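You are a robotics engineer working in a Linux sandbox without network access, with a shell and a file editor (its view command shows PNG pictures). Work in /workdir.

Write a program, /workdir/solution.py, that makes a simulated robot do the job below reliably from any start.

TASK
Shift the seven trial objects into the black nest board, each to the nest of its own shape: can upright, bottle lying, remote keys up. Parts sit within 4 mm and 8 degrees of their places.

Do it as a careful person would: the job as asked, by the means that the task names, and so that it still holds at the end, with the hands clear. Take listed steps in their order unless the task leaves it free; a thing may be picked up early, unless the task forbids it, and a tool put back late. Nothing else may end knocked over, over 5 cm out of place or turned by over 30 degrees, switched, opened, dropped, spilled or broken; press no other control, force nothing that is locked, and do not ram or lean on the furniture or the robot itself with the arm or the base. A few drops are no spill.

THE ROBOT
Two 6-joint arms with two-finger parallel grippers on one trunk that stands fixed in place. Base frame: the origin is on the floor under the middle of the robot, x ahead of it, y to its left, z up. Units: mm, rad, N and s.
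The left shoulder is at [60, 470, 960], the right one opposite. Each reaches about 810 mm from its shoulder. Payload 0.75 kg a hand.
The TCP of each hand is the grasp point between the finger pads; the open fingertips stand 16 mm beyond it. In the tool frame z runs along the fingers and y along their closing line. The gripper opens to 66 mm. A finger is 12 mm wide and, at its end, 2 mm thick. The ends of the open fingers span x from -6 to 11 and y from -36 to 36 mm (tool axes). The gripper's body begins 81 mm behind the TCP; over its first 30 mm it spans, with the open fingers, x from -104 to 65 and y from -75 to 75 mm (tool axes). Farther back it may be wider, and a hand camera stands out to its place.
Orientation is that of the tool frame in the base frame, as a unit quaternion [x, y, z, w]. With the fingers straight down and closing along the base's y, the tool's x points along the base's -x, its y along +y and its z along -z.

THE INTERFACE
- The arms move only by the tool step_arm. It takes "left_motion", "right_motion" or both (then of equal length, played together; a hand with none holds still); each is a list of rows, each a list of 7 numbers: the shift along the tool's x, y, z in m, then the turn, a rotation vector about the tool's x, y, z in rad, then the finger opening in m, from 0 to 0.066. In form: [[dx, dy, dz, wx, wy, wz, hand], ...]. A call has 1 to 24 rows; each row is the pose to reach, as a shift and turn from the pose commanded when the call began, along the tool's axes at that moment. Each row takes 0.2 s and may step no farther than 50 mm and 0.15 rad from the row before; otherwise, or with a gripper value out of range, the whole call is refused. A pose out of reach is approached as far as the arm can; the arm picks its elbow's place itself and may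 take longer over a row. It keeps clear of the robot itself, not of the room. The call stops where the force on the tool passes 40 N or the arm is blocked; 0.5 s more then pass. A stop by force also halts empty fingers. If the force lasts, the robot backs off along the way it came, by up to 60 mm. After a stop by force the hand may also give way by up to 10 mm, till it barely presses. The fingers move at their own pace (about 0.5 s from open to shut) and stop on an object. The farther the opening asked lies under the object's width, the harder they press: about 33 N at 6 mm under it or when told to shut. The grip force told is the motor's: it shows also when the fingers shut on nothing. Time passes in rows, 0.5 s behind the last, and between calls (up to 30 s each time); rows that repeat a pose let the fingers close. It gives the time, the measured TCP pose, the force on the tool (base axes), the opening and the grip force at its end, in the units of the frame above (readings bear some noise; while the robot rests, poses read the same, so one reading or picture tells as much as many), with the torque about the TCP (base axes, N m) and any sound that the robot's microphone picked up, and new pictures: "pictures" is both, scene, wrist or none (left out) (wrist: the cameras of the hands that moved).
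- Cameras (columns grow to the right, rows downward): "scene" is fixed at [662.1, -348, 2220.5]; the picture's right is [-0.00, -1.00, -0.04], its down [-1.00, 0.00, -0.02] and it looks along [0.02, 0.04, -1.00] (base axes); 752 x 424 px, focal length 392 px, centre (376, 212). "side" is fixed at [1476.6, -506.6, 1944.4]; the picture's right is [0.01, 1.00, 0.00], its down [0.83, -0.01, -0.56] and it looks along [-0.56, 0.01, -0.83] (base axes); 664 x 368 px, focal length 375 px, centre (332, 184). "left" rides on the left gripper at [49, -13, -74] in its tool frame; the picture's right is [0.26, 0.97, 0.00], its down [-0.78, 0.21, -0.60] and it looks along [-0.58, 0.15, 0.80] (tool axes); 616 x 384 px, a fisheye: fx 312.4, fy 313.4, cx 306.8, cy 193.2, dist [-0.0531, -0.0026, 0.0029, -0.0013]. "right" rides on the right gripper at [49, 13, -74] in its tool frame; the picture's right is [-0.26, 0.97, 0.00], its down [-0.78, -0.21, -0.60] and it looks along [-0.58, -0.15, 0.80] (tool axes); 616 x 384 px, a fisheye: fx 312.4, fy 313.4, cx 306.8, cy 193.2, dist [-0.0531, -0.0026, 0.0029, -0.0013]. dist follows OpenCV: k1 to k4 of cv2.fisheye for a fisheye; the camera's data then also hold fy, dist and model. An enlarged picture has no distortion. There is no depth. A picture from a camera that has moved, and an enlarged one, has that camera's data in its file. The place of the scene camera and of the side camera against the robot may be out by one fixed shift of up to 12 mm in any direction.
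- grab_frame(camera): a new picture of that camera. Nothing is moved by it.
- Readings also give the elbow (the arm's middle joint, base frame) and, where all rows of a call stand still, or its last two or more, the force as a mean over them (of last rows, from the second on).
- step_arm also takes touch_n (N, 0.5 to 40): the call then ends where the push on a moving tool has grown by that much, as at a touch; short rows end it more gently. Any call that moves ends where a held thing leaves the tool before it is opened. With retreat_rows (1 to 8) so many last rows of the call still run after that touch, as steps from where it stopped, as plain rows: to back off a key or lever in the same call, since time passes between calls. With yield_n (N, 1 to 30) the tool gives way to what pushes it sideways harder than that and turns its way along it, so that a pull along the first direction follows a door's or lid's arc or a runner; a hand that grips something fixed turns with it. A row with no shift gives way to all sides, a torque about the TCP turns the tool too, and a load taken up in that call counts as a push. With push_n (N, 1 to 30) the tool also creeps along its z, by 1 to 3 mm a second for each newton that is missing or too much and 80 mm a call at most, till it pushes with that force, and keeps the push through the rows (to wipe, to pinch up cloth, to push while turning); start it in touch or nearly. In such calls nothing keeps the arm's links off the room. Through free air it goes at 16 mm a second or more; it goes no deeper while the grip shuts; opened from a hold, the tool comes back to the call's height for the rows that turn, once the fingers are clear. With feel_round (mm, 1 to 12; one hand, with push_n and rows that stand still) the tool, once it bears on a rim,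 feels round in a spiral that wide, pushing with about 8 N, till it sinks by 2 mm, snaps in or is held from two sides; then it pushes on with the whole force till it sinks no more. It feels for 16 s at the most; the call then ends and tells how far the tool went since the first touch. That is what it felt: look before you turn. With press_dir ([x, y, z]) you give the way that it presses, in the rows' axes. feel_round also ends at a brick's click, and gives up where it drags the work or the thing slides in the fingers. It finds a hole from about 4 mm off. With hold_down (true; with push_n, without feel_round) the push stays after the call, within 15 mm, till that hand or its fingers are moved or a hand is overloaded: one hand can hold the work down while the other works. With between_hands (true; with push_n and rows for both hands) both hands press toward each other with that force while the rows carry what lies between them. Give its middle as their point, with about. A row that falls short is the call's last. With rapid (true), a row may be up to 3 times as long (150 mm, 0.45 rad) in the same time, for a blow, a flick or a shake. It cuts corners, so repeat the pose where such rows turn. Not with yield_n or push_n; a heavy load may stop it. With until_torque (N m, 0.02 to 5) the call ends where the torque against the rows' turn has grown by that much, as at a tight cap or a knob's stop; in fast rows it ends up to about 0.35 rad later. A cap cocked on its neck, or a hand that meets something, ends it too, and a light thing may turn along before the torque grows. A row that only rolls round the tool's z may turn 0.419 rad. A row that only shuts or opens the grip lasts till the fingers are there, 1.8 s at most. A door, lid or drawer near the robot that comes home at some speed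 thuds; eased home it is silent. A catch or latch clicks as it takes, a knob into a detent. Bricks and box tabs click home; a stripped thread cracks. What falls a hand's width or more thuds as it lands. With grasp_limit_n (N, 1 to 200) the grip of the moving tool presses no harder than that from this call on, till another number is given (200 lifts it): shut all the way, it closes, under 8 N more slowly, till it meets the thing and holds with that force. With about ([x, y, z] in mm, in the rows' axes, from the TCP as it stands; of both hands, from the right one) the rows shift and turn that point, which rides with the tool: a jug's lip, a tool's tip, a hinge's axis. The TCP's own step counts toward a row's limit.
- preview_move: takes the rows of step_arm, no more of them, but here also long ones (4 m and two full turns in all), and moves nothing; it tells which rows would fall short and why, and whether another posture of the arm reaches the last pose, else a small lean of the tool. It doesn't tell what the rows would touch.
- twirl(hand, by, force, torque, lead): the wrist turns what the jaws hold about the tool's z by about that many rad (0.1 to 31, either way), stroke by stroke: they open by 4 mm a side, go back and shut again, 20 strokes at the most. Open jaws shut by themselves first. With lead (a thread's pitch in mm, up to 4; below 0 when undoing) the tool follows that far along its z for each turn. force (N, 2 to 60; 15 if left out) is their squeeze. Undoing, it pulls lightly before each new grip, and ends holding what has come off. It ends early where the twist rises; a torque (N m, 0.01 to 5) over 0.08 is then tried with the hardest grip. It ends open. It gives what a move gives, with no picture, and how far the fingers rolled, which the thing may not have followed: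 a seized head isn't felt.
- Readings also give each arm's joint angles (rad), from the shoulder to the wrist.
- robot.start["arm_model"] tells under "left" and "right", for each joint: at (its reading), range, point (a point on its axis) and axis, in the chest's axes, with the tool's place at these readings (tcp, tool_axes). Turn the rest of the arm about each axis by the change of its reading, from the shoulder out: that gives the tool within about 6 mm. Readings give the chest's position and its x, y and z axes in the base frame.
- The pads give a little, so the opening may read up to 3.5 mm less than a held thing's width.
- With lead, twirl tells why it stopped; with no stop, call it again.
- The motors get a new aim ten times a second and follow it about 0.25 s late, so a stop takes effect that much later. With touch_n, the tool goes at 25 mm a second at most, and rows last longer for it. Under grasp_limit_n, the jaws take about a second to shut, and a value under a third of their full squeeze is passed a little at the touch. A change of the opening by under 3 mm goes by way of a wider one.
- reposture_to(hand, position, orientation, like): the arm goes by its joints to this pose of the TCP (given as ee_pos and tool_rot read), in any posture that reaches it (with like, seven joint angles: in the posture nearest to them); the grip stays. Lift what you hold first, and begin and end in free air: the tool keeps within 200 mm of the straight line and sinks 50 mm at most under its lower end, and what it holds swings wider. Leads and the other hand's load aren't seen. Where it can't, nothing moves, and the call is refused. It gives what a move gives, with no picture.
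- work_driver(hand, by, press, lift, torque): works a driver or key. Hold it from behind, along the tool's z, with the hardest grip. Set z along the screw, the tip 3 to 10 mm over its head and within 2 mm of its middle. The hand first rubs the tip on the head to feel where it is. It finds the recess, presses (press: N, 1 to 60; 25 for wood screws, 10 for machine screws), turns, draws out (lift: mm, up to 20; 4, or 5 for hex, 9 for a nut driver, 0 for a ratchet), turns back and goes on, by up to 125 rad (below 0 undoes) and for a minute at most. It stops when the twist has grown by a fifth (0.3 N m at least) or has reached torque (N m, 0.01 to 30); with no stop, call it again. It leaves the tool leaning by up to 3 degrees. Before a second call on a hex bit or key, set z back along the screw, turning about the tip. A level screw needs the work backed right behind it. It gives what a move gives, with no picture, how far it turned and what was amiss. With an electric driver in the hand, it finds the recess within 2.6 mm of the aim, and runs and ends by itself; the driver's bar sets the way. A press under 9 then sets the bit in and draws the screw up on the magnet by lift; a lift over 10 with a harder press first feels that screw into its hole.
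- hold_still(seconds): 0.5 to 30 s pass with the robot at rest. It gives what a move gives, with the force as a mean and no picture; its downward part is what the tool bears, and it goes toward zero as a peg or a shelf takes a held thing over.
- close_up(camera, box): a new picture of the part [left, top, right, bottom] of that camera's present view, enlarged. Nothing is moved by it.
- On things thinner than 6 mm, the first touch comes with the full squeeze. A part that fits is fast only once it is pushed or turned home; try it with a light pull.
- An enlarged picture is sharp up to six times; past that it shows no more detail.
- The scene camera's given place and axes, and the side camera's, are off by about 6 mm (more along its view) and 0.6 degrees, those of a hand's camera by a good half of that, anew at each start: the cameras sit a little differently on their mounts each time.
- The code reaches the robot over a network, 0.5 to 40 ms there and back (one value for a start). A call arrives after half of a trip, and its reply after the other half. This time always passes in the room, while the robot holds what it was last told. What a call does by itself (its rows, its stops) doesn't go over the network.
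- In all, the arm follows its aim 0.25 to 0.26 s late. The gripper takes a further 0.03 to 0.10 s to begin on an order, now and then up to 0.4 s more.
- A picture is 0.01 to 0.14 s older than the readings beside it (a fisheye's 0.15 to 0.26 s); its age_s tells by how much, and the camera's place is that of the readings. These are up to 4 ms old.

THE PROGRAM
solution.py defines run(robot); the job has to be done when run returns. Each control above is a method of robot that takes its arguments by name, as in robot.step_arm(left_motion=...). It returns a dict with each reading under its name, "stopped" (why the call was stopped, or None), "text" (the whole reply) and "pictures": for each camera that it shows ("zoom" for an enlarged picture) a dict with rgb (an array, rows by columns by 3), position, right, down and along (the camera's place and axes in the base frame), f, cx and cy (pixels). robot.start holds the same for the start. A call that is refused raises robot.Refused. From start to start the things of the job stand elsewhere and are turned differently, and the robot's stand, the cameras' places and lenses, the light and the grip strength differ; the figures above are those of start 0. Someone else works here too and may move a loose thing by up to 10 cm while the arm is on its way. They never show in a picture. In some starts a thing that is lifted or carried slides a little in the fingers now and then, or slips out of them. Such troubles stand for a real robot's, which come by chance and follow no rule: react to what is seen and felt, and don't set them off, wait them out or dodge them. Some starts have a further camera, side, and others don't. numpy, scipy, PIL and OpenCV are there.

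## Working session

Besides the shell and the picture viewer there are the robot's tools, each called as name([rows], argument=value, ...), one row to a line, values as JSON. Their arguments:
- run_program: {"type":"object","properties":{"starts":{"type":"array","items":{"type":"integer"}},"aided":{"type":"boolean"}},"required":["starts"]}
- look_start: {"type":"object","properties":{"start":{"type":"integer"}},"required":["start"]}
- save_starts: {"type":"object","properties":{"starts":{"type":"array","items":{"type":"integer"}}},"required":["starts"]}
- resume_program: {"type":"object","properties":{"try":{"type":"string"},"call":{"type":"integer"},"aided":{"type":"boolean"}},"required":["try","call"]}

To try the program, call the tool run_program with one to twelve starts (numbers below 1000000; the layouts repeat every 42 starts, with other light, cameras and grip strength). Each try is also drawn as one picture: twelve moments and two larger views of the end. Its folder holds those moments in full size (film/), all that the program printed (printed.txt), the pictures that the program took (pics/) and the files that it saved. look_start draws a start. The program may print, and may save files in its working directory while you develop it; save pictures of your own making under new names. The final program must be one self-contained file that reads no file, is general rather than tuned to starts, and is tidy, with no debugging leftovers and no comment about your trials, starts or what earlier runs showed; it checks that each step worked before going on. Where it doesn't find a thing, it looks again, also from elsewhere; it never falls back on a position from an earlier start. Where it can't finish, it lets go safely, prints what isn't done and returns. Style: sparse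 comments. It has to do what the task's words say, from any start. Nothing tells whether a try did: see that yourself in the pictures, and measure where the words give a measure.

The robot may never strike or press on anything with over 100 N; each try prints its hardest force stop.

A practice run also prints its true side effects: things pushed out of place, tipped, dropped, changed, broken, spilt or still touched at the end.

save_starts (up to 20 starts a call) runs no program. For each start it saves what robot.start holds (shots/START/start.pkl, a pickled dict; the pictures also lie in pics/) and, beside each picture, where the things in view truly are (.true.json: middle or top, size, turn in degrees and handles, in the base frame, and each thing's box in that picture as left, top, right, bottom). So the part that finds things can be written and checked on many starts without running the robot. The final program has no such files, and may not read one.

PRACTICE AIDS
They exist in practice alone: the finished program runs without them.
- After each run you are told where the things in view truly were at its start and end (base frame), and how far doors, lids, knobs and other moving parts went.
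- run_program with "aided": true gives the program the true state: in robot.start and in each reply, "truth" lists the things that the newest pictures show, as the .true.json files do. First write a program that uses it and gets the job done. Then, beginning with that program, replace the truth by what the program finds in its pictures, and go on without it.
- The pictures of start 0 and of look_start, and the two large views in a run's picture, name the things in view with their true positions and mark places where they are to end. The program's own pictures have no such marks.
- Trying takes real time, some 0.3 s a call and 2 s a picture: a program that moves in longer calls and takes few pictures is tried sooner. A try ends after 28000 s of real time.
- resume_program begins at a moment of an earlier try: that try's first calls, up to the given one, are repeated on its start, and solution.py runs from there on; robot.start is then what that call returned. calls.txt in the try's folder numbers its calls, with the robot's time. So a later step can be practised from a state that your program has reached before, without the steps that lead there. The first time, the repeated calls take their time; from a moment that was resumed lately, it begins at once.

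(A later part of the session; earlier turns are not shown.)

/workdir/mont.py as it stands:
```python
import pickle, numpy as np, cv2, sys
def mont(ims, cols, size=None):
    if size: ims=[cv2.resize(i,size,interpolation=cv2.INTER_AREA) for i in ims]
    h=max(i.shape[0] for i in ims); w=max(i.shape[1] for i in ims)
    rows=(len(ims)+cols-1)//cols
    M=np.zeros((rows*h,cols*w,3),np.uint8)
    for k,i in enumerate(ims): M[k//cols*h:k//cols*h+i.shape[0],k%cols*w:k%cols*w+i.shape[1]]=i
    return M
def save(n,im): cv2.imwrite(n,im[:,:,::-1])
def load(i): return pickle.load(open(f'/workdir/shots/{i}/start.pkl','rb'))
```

View /workdir/v/a.png

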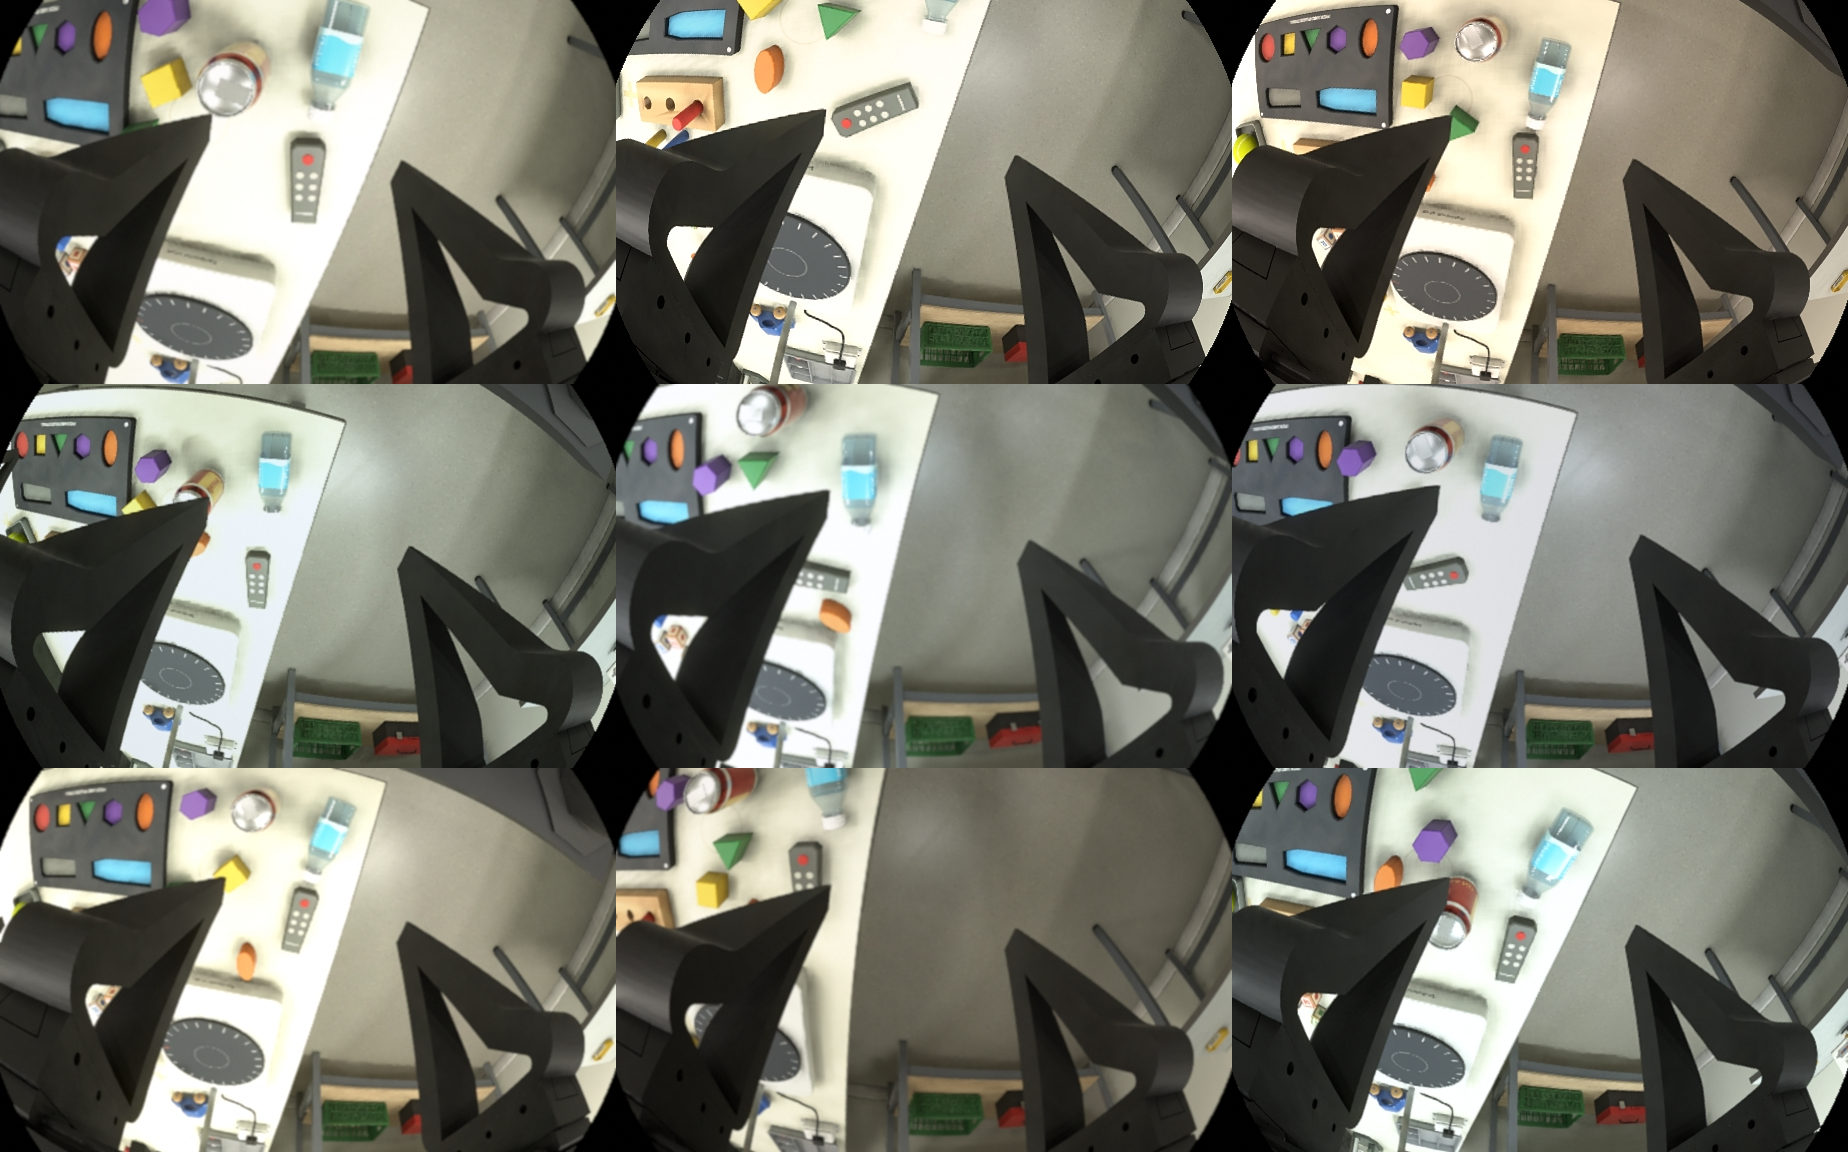

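View /workdir/v/b.png

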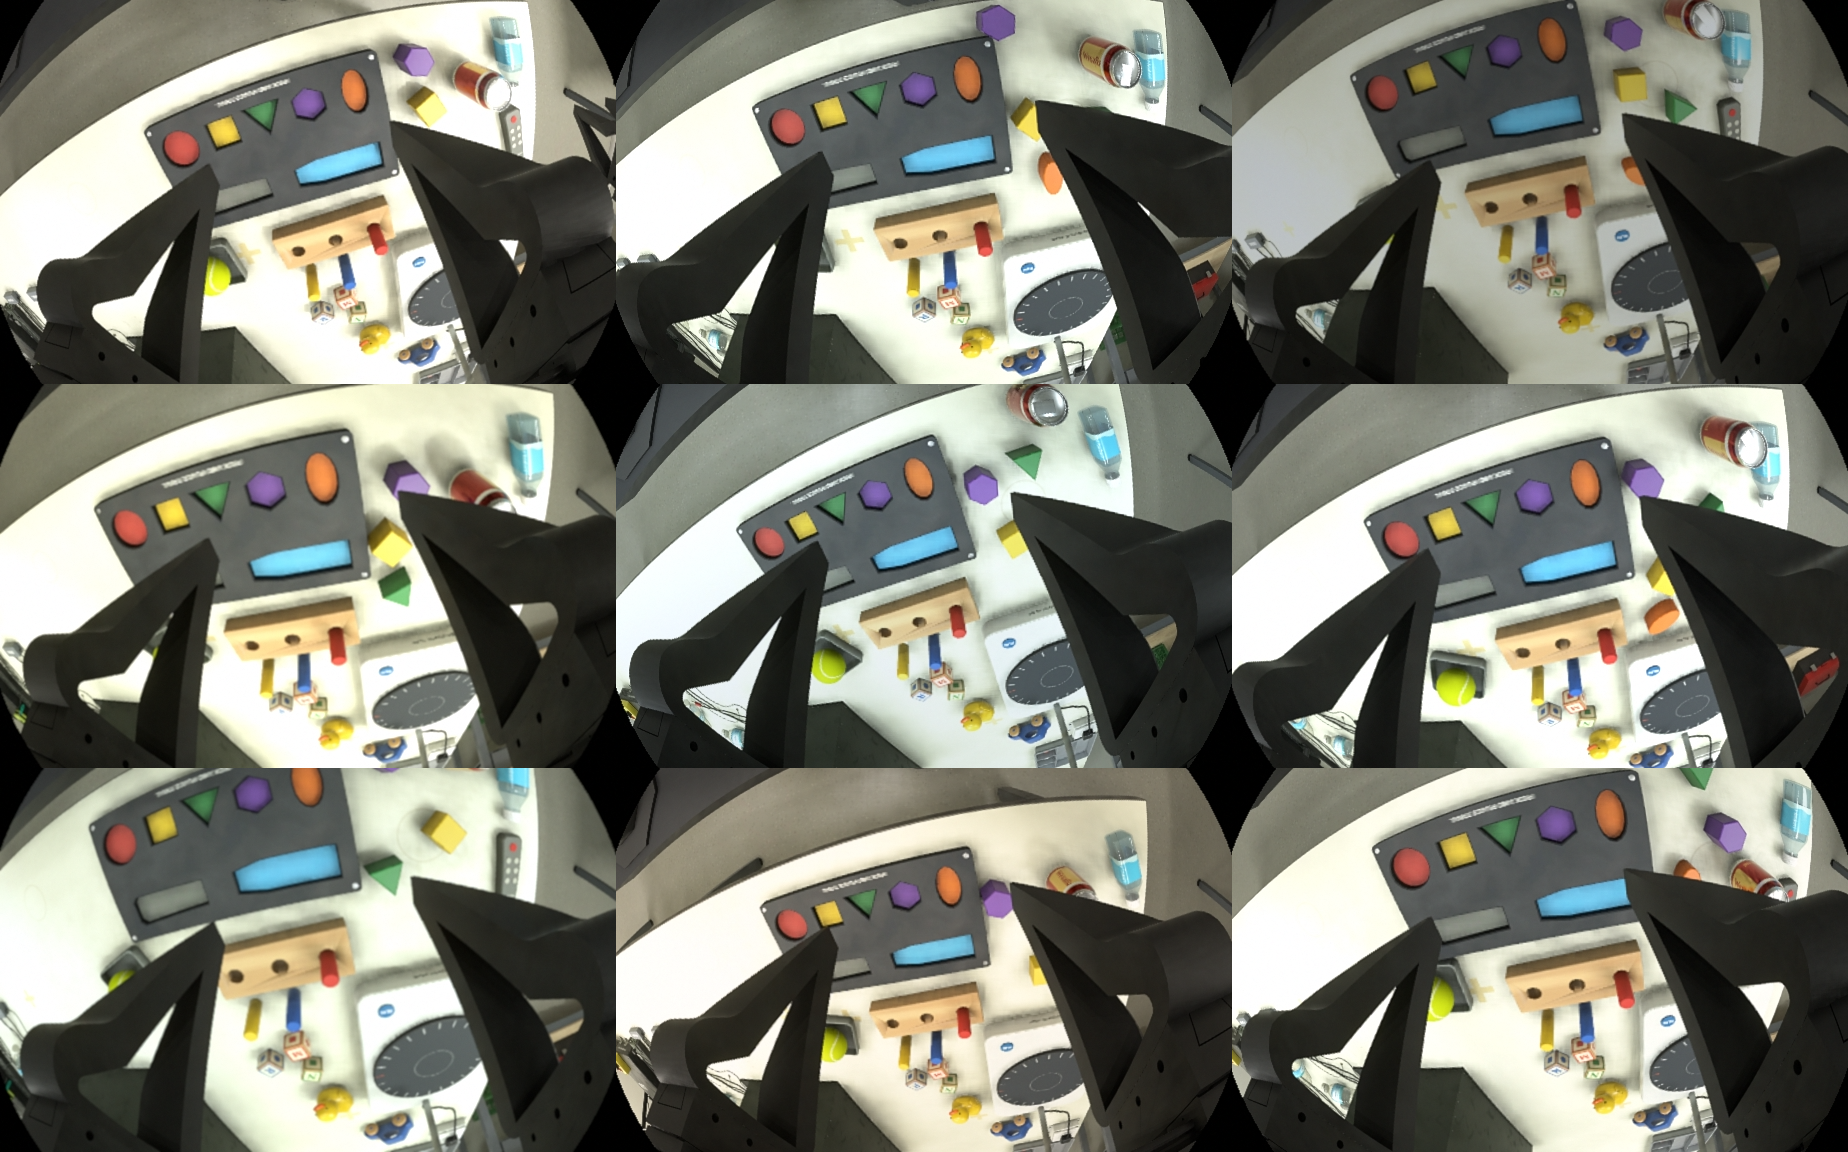

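View /workdir/v/c.png

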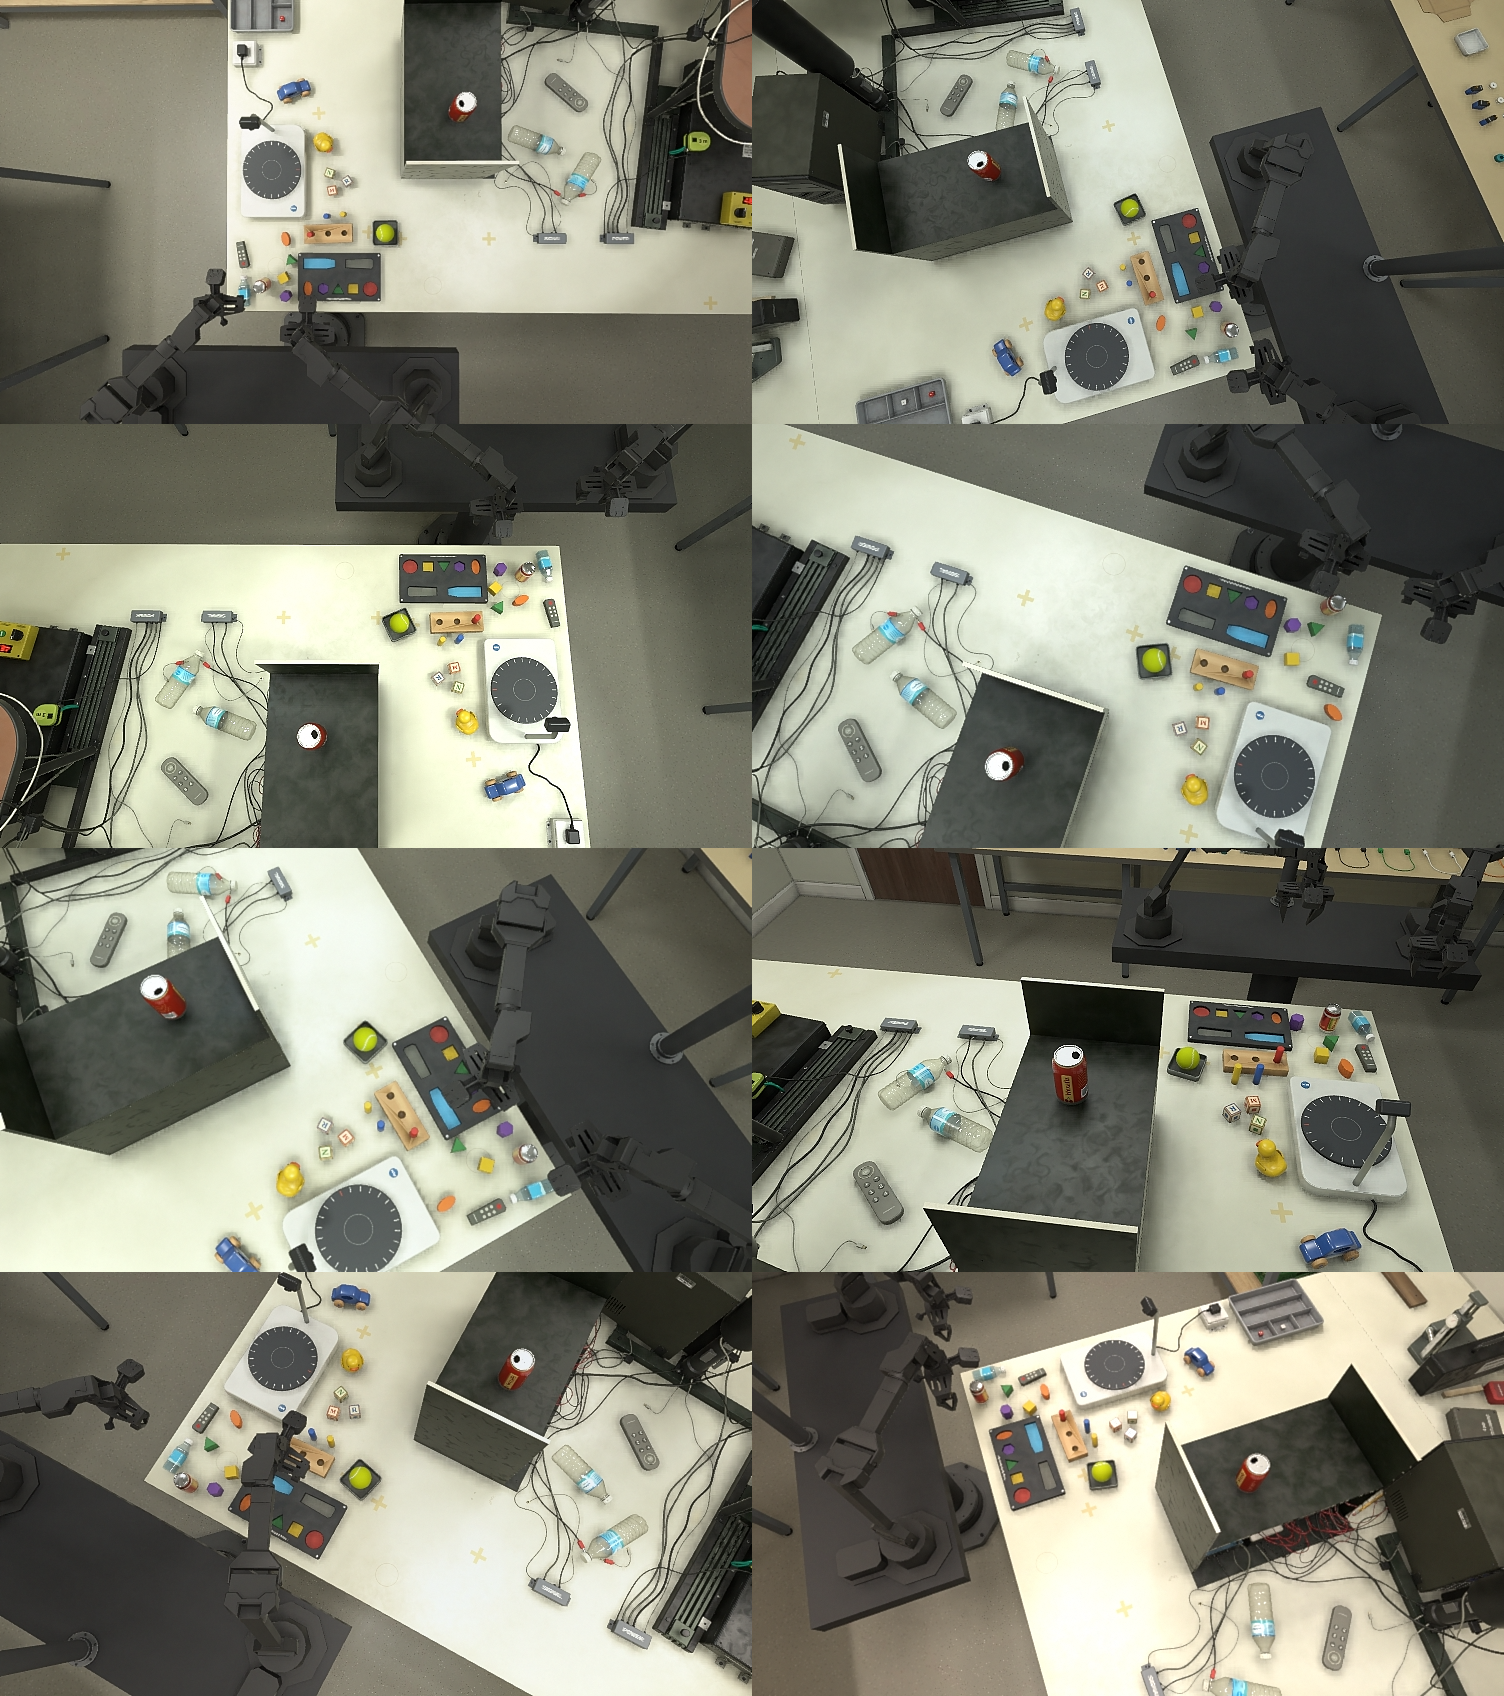

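```bash
cd /workdir; cat > solution.py <<'E'
import numpy as np, pickle, time
from scipy.spatial.transform import Rotation as Rot
LOG=[]
def run(robot):
    s=robot.start
    print([k for k in s]); print(s.get('truth'))
    print([a for a in dir(robot) if not a.startswith('_')])
    st={'r':s}
    cmd={h:(np.array(s[h+'_ee_pos']),Rot.from_quat(s[h+'_tool_rot'])) for h in('left','right')}
    def rec(tag,r):
        LOG.append((tag,r)); return r
    def move(h,p,R,w=0.066,pics=None,hold=1,**kw):
        p=np.array(p,float)
        p0,R0=cmd[h]
        d=R0.inv().apply(p-p0)/1000; v=(R0.inv()*R).as_rotvec()
        n=int(max(1,np.ceil(np.linalg.norm(d)/0.035),np.ceil(np.linalg.norm(v)/0.13)))
        rows=[[*(d*k/n),*(v*k/n),w] for k in list(range(1,n+1))+[n]*hold]
        a={h+'_motion':[[float(x) for x in r] for r in rows]}
        if pics: a['pictures']=pics
        r=robot.step_arm(**a,**kw); cmd[h]=(p,R)
        q=np.array(r[h+'_ee_pos']); Q=Rot.from_quat(r[h+'_tool_rot'])
        print(h,'t',r['time'],'cmd',p,'err',(q-p).round(1),np.degrees((Q*R.inv()).as_rotvec()).round(1),'F',r[h+'_ft_force'],r['stopped'])
        return rec('move',r)
    def down(yaw=0,tilt=0):
        return Rot.from_euler('z',yaw,degrees=True)*Rot.from_quat([0,1,0,0])*Rot.from_euler('y',tilt,degrees=True)
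    r=move('right',[250,-350,1000],down()); print(r['text'])
    r=move('left',[250,350,1000],down())
    r=rec('scene',robot.close_up(camera='scene',box=[228,225,388,315])); print(r['text']); print({k:(v if k!='rgb' else v.shape) for k,v in r['pictures']['zoom'].items()})
    r=rec('side',robot.close_up(camera='side',box=[360,105,520,195]))
    for p,y,t in [([420,-165,900],0,0),([400,-165,900],0,-30),([420,-165,850],0,0),([420,-165,900],45,0),([420,-165,900],90,0),([420,-165,900],-45,0),([380,-100,830],0,0),([380,-240,830],0,0),([470,-240,830],0,0),([470,-100,830],0,0)]:
        r=move('right',p,down(y,t),pics='wrist')
        r=rec('zoom',robot.close_up(camera='right',box=[100,0,516,260]))
    print(r['text']); print({k:(v if k!='rgb' else v.shape) for k,v in r['pictures']['zoom'].items()})
    print(robot.preview_move(right_motion=[[-0.2,0.2,0,0,0,0,0.066]]))
    r=move('right',[250,-350,950],down())
    for p,y,t in [([470,110,920],0,0),([470,110,920],-45,0),([430,37,860],-30,0),([380,186,860],0,0),([515,195,830],0,0)]:
        r=move('left',p,down(y,t),pics='wrist')
        r=rec('zoom',robot.close_up(camera='left',box=[100,0,516,260]))
    print(r.get('truth'))
    pickle.dump(LOG,open('log.pkl','wb'))
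E
```

```text
(no output)
```

run_program(starts=[0], aided=true)

```text
start 0: the program ran to its end; ended at 39 s after 36 calls; force stops 0; side effects: none; picture: runs/005_start0/film.png
truly, at the start (base frame, mm): mini can middle [405.0, 109.0, 794.0], turned 170.0 degrees; mini bottle middle [380.0, 186.0, 768.0], turned -177.0 degrees; mini remote middle [515.0, 195.0, 759.0], turned -169.0 degrees; wooden cube middle [430.0, 37.0, 767.0], turned -152.0 degrees; three-sided prism middle [493.0, 3.0, 768.0], turned 168.0 degrees; six-sided prism middle [363.0, 27.0, 771.0], turned -10.0 degrees; oval block middle [574.0, 30.0, 765.0], turned -76.0 degrees; wooden peg middle [593.0, -70.0, 793.0], turned -90.0 degrees; turntable run button middle [688.0, -5.0, 790.0], slid to -0.0 (shut 0.0, open 2.0); peg board middle [595.0, -130.0, 764.0], turned -88.0 degrees; wooden peg middle [660.0, -128.0, 785.0], turned -90.0 degrees; wooden peg middle [667.0, -188.0, 785.0], turned -90.0 degrees; tennis ball middle [597.0, -342.0, 787.0], turned -89.0 degrees
truly, at the end (base frame, mm): mini can middle [447.0, 172.0, 775.0], turned -45.0 degrees; mini bottle middle [380.0, 203.0, 768.0], turned -156.0 degrees; mini remote middle [580.0, 201.0, 759.0], turned 179.0 degrees; wooden cube middle [430.0, 37.0, 767.0], turned -152.0 degrees; three-sided prism middle [493.0, 3.0, 768.0], turned 168.0 degrees; six-sided prism middle [363.0, 27.0, 771.0], turned -10.0 degrees; oval block middle [574.0, 30.0, 765.0], turned -76.0 degrees; turntable run button middle [688.0, -5.0, 790.0], slid to -0.0 (shut 0.0, open 2.0); wooden peg middle [593.0, -70.0, 793.0], turned -90.0 degrees; turntable platter middle [830.0, 75.0, 796.0], turned to 0.0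 degrees (shut 0.0, open 360.0); peg board middle [595.0, -130.0, 764.0], turned -88.0 degrees; scan turntable middle [828.0, 75.0, 901.0], turned -90.0 degrees; wooden peg middle [660.0, -128.0, 785.0], turned -90.0 degrees; tennis ball middle [597.0, -342.0, 787.0], turned -89.0 degrees; small grey tray middle [597.0, -342.0, 761.0], turned -89.0 degrees; wooden peg middle [667.0, -188.0, 785.0], turned -90.0 degrees
truly, parts that move: turntable run button slides from 0 (shut) to 2 (open) mm: -0 at the start, -0 to -0 on the way, -0 at the end; turntable platter turns from 0 (shut) to 360 (open) degrees: 0 at the start, 0 to 0 on the way, 0 at the end
8.8] [ 0.6  0.8 -0.5] F [11.3, -10.5, -2.9] None
left t 38.8 cmd [515. 195. 830.] err [-2.   1.7  2.9] [-0.5 -0.3  0. ] F [-16.5, 10.3, -0.3] None
[{'name': 'mini can', 'centre': [447.0, 172.0, 775.0], 'size': [50.0, 50.0, 88.0], 'yaw': -45.0, 'tilt': 90, 'foot_top_z': [740.0, 810.0]}, {'name': 'mini bottle', 'centre': [380.0, 203.0, 768.0], 'size': [36.0, 36.0, 115.0], 'yaw': -156.0, 'tilt': 90, 'foot_top_z': [750.0, 786.0]}, {'name': 'mini remote', 'centre': [580.0, 201.0, 759.0], 'size': [100.0, 36.0, 19.0], 'yaw': 179.0, 'tilt': 0, 'foot_top_z': [750.0, 769.0]}, {'name': 'wooden cube', 'centre': [430.0, 37.0, 767.0], 'size': [34.0, 34.0, 34.0], 'yaw': -152.0, 'tilt': 0, 'foot_top_z': [750.0, 784.0]}, {'name': 'three-sided prism', 'centre': [493.0, 3.0, 768.0], 'size': [41.0, 35.0, 36.0], 'yaw': 168.0, 'tilt': 0, 'foot_top_z': [750.0, 786.0]}, {'name': 'six-sided prism', 'centre': [363.0, 27.0, 771.0], 'size': [35.0, 40.0, 42.0], 'yaw': -10.0, 'tilt': 0, 'foot_top_z': [750.0, 792.0]}, {'name': 'oval block', 'centre': [574.0, 30.0, 765.0], 'size': [28.0, 54.0, 30.0], 'yaw': -76.0, 'tilt': 0, 'foot_top_z': [750.0, 780.0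]}, {'name': 'turntable run button', 'centre': [688.0, -5.0, 790.0], 'handles': [[688.0, -5.0, 793.0]], 'moves': 'slides', 'axis': [0.0, 0.0, -1.0], 'now': -0.0, 'shut_open': [0.0, 2.0]}, {'name': 'wooden peg', 'centre': [593.0, -70.0, 793.0], 'size': [20.0, 20.0, 70.0], 'yaw': -90.0, 'tilt': 0, 'foot_top_z': [758.0, 828.0]}, {'name': 'turntable platter', 'centre': [830.0, 75.0, 796.0], 'moves': 'turns', 'axis': [0.0, 0.0, 1.0], 'pivot': [830.0, 75.0, 794.0], 'now': 0.0, 'shut_open': [0.0, 360.0]}, {'name': 'peg board', 'centre': [595.0, -130.0, 764.0], 'size': [180.0, 70.0, 28.0], 'yaw': -88.0, 'tilt': 0, 'foot_top_z': [750.0, 778.0]}, {'name': 'scan turntable', 'centre': [828.0, 75.0, 901.0], 'size': [240.0, 345.0, 302.0], 'yaw': -90.0, 'tilt': 0, 'foot_top_z': [750.0, 1052.0]}, {'name': 'wooden peg', 'centre': [660.0, -128.0, 785.0], 'size': [20.0, 20.0, 70.0], 'yaw': -90.0, 'tilt': 0, 'foot_top_z': [750.0, 820.0]}, {'name': 'tennis ball', 'centre': [597.0, -342.0, 787.0], 'size': [66.0, 66.0, 66.0], 'yaw': -89.0, 'tilt': 0, 'foot_top_z': [754.0, 820.0]}, {'name': 'small grey tray', 'centre': [597.0, -342.0, 761.0], 'size': [95.0, 95.0, 22.0], 'yaw': -89.0, 'tilt': 0, 'foot_top_z': [750.0, 772.0]}, {'name': 'wooden peg', 'centre': [667.0, -188.0, 785.0], 'size': [20.0, 20.0, 70.0], 'yaw': -90.0, 'tilt': 0, 'foot_top_z': [750.0, 820.0]}]
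```

```bash
cd /workdir/runs/005_start0; ls . pics film; cut -c1-400 printed.txt | head -90; cat calls.txt | head -8
```

```text
.:
calls.txt
film
film.png
log.pkl
pics
printed.txt
solution.py

film:
00_0s.png
01_7s.png
02_7s.png
03_13s.png
04_19s.png
05_19s.png
06_24s.png
07_24s.png
08_32s.png
09_37s.png
10_37s.png
11_39s.png

pics:
000_left.json
000_left.png
000_right.json
000_right.png
000_scene.json
000_scene.png
000_side.json
000_side.png
003_zoom.json
003_zoom.png
004_zoom.json
004_zoom.png
005_right.json
005_right.png
007_zoom.json
007_zoom.png
008_right.json
008_right.png
009_zoom.json
009_zoom.png
010_right.json
010_right.png
011_zoom.json
011_zoom.png
012_right.json
012_right.png
014_zoom.json
014_zoom.png
015_right.json
015_right.png
016_zoom.json
016_zoom.png
017_right.json
017_right.png
019_zoom.json
019_zoom.png
020_right.json
020_right.png
021_zoom.json
021_zoom.png
022_right.json
022_right.png
023_zoom.json
023_zoom.png
024_right.json
024_right.png
026_zoom.json
026_zoom.png
027_right.json
027_right.png
028_zoom.json
028_zoom.png
031_left.json
031_left.png
033_zoom.json
033_zoom.png
034_left.json
034_left.png
035_zoom.json
035_zoom.png
036_left.json
036_left.png
037_zoom.json
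037_zoom.png
038_left.json
038_left.png
040_zoom.json
040_zoom.png
041_left.json
041_left.png
042_zoom.json
042_zoom.png
['stopped', 'text', 'time', 'left_ee_pos', 'left_tool_rot', 'left_ft_force', 'left_wrist_torque', 'left_width', 'left_grasp_force', 'left_joint angles', 'left_elbow', 'right_ee_pos', 'right_tool_rot', 'right_ft_force', 'right_wrist_torque', 'right_width', 'right_grasp_force', 'right_joint angles', 'right_elbow', 'chest position', 'chest axes', 'truth', 'pictures', 'arm_model']
[{'name': 'mini can', 'centre': [405.0, 109.0, 794.0], 'size': [50.0, 50.0, 88.0], 'yaw': 170.0, 'tilt': 0, 'foot_top_z': [750.0, 838.0]}, {'name': 'mini bottle', 'centre': [380.0, 186.0, 768.0], 'size': [36.0, 36.0, 115.0], 'yaw': -177.0, 'tilt': 90, 'foot_top_z': [750.0, 786.0]}, {'name': 'mini remote', 'centre': [515.0, 195.0, 759.0], 'size': [100.0, 36.0, 19.0], 'yaw': -169.0, 'tilt': 0, 'foot
['Refused', 'start']
right t 2.2 cmd [ 250. -350. 1000.] err [1.4 2.  1.3] [ 0.   0.1 -0.1] F [6.9, 6.0, 4.0] None
time: 2.2
left_ee_pos: [386.9, 157.9, 962.3]
left_tool_rot: [0.0, 1.0, 0.004, -0.005]
left_ft_force: [3.3, -3.6, 2.7]
left_wrist_torque: [0.24, 0.16, 0.0]
left_width: 66.1
left_grasp_force: 0.1
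left_joint angles: [0.763, 0.356, 0.0, 1.412, 0.002, 1.389, 0.761]
left_elbow: [175.2, 359.3, 1219.7]
right_ee_pos: [251.4, -348.0, 1001.3]
right_tool_rot: [0.001, 1.0, 0.0, -0.001]
right_ft_force: [6.9, 6.0, 4.0]
right_wrist_torque: [-0.24, 0.17, 0.03]
right_width: 66.0
right_grasp_force: 0.1
right_joint angles: [0.565, -0.417, 0.0, 2.18, 0.002, 1.381, 0.565]
right_elbow: [4.3, -506.2, 1260.2]
right joints allow a turn about the tool's z of: [2.443, -3.491]
chest position: [-0.0, 0.1, 959.9]
chest axes: [[1.0, 0.0, 0.0], [0.0, 1.0, 0.0], [0.0, 0.0, 1.0]]
left t 4.3 cmd [ 250.  350. 1000.] err [ 0.7 -1.1  1.7] [-0.3 -0.1  0.1] F [8.3, -6.9, 1.6] None
4.70 times; it has an f, cx and cy of its own
{'position': array([ 662.1, -348. , 2220.5]), 'right': array([-2.000e-04, -9.993e-01, -3.630e-02]), 'down': array([-9.998e-01,  9.000e-04, -1.830e-02]), 'along': array([ 0.0183,  0.0362, -0.9992]), 'f': 1839.9, 'cx': 695.6, 'cy': -60.6, 'age_s': 0.099, 'rgb': (424, 752, 3)}
right t 6.8 cmd [ 420. -165.  900.] err [-1.9  0.7  4.4] [ 0.2 -0.1 -0.1] F [-12.5, -12.1, -2.2] None
right t 8.5 cmd [ 400. -165.  900.] err [-0.4  0.1 -7.5] [-0.8  0.8 -0.6] F [8.5, 11.5, -1.7] None
right t 10.3 cmd [ 420. -165.  850.] err [-2.7  0.6  2.7] [0.2 0.  0. ] F [-12.7, -8.7, -0.2] None
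right t 12.5 cmd [ 420. -165.  900.] err [ -3.6  -1.6 -15.8] [-1.1  1.4 -0.3] F [-1.6, -1.7, -7.0] None
right t 14.7 cmd [ 420. -165.  900.] err [ -2.5  -1.1 -11.8] [-1.   1.5 -0.3] F [-0.5, 0.2, -5.9] None
right t 19.3 cmd [ 420. -165.  900.] err [ -0.7  -0.5 -10.9] [-0.7  1.   0.2] F [8.8, 8.0, -0.7] None
right t 21.5 cmd [ 380. -100.  830.] err [-1.6 -3.2  4.2] [-0.2  0.  -0.5] F [-8.5, -10.5, 2.2] None
right t 23.1 cmd [ 380. -240.  830.] err [-3.   0.7 -6.4] [-0.5  1.  -0.2] F [11.1, 9.4, -3.1] None
right t 24.5 cmd [ 470. -240.  830.] err [-2.2  0.9  2.6] [ 0.3  0.  -0.2] F [-14.7, -7.6, 0.6] None
right t 26.1 cmd [ 470. -100.  830.] err [-1.1  0.2  4.6] [ 0.2  0.1 -0.2] F [-16.5, -15.7, -0.8] None
0.95 times; it has an f, cx and cy of its own
{'position': array([421.6, -87. , 909. ]), 'right': array([0.2604, 0.9655, 0.0035]), 'down': array([ 0.7755, -0.2112,  0.595 ]), 'along': array([ 0.5753, -0.1523, -0.8037]), 'f': 297.5, 'cx': 304.8, 'cy': 411.1, 'age_s': 0.168, 'rgb': (616, 616, 3)}
{'stopped': None, 'text': 'right hand would fall short: row 1 (row 1: joint 2 at its end (1 is at the shoulder); short by 234.0 mm and 0.0 rad; no clear posture reaches the last pose from here)', 'right hand would fall short': 'row 1 (row 1: joint 2 at its end (1 is at the shoulder); short by 234.0 mm and 0.0 rad; no clear posture reaches the last pose from here)', 'truth': [{'name': 'mini can', '
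right t 29.1 cmd [ 250. -350.  950.] err [ 3.1  3.2 -1.8] [ 0.5 -0.1  0. ] F [8.3, 6.6, 0.3] None
left t 31.8 cmd [470. 110. 920.] err [ 0.8 -2.7  5.7] [-0.5  0.   0.1] F [-16.8, 16.7, -4.5] None
left t 34.0 cmd [470. 110. 920.] err [ 0.8 -1.2  1.1] [0.  0.  0.2] F [7.5, -7.4, 3.5] None
left t 35.4 cmd [430.  37. 860.] err [-3.1  4.   4.7] [ 0.1  0.1 -0.1] F [-14.1, 17.7, 1.8] None
left t 37.2 cmd [380. 186. 860.] err [-1.6 -1.1 -8.8] [ 0.6  0.8 -0.5] F [11.3, -10.5, -2.9] None
left t 38.8 cmd [515. 195. 830.] err [-2.   1.7  2.9] [-0.5 -0.3  0. ] F [-16.5, 10.3, -0.3] None
[{'name': 'mini can', 'centre': [447.0, 172.0, 775.0], 'size': [50.0, 50.0, 88.0], 'yaw': -45.0, 'tilt': 90, 'foot_top_z': [740.0, 810.0]}, {'name': 'mini bottle', 'centre': [380.0, 203.0, 768.0], 'size': [36.0, 36.0, 115.0], 'yaw': -156.0, 'tilt': 90, 'foot_top_z': [750.0, 786.0]}, {'name': 'mini remote', 'centre': [580.0, 201.0, 759.0], 'size': [100.0, 36.0, 19.0], 'yaw': 179.0, 'tilt': 0, 'foot
1 2.2 s step_arm
2 4.3 s step_arm
3 4.4 s close_up
4 4.4 s close_up
5 6.8 s step_arm
6 6.8 s close_up
7 8.5 s step_arm
8 8.6 s close_up
```

View /workdir/runs/005_start0/film.png

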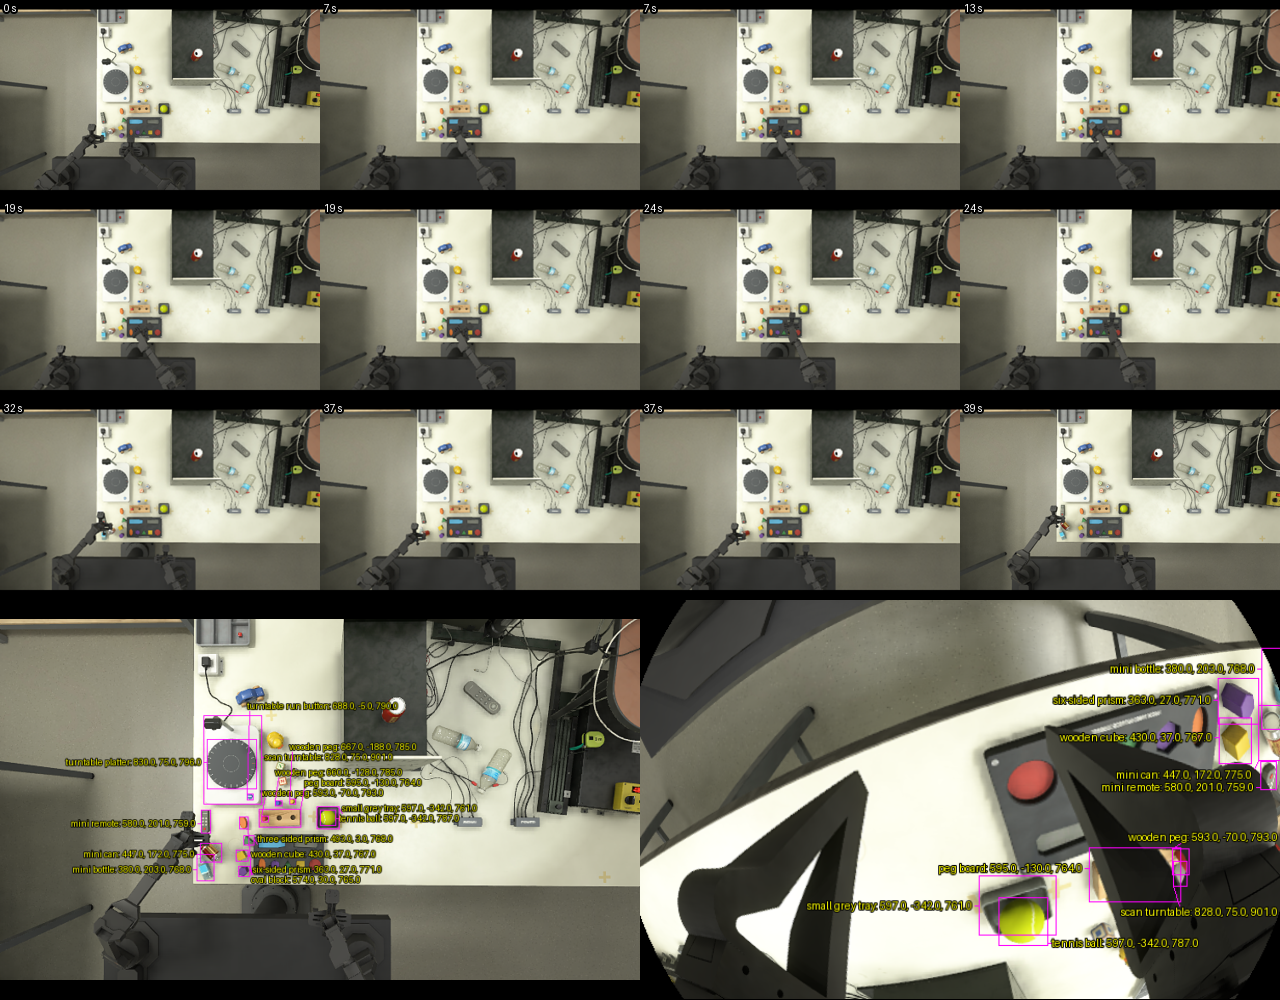

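```bash
cd /workdir; python3 -c "
from mont import *
import pickle
L=pickle.load(open('runs/005_start0/log.pkl','rb'))
Z=[r['pictures']['zoom'] for t,r in L if 'zoom' in r.get('pictures',{})]
save('v/a.png',mont([z['rgb'] for z in Z[:2]],2))
save('v/b.png',mont([Z[k]['rgb'] for k in (2,4,6,8,12,14)],3))
for z in Z: print(z['rgb'].shape,z['f'],z['cx'],z['cy'],z['along'],z['age_s'])
"
```

```text
(424, 752, 3) 1839.9 695.6 -60.6 [ 0.0183  0.0362 -0.9992] 0.099
(368, 664, 3) 1532.3 -109.6 323.0 [-0.5593  0.0082 -0.8289] 0.098
(616, 616, 3) 297.5 304.8 411.1 [ 0.578  -0.1507 -0.802 ] 0.157
(616, 616, 3) 297.5 304.8 411.1 [ 0.894  -0.1667 -0.4159] 0.163
(616, 616, 3) 297.5 304.8 411.1 [ 0.5779 -0.1497 -0.8023] 0.179
(616, 616, 3) 297.5 304.8 411.1 [ 0.4985  0.2825 -0.8196] 0.161
(616, 616, 3) 297.5 304.8 411.1 [ 0.136   0.5624 -0.8156] 0.186
(616, 616, 3) 297.5 304.8 411.1 [ 0.2882 -0.5245 -0.8011] 0.158
(616, 616, 3) 297.5 304.8 411.1 [ 0.5756 -0.1597 -0.802 ] 0.183
(616, 616, 3) 297.5 304.8 411.1 [ 0.5632 -0.1611 -0.8105] 0.176
(616, 616, 3) 297.5 304.8 411.1 [ 0.5777 -0.1491 -0.8025] 0.184
(616, 616, 3) 297.5 304.8 411.1 [ 0.5753 -0.1523 -0.8037] 0.168
(616, 616, 3) 297.5 304.8 411.1 [ 0.5779  0.1489 -0.8024] 0.246
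(616, 616, 3) 297.5 304.8 411.1 [ 0.5175 -0.2977 -0.8023] 0.238
(616, 616, 3) 297.5 304.8 411.1 [ 0.576  -0.154  -0.8027] 0.232
(616, 616, 3) 297.5 304.8 411.1 [ 0.5676  0.1574 -0.808 ] 0.249
(616, 616, 3) 297.5 304.8 411.1 [ 0.5811  0.1474 -0.8003] 0.219
```

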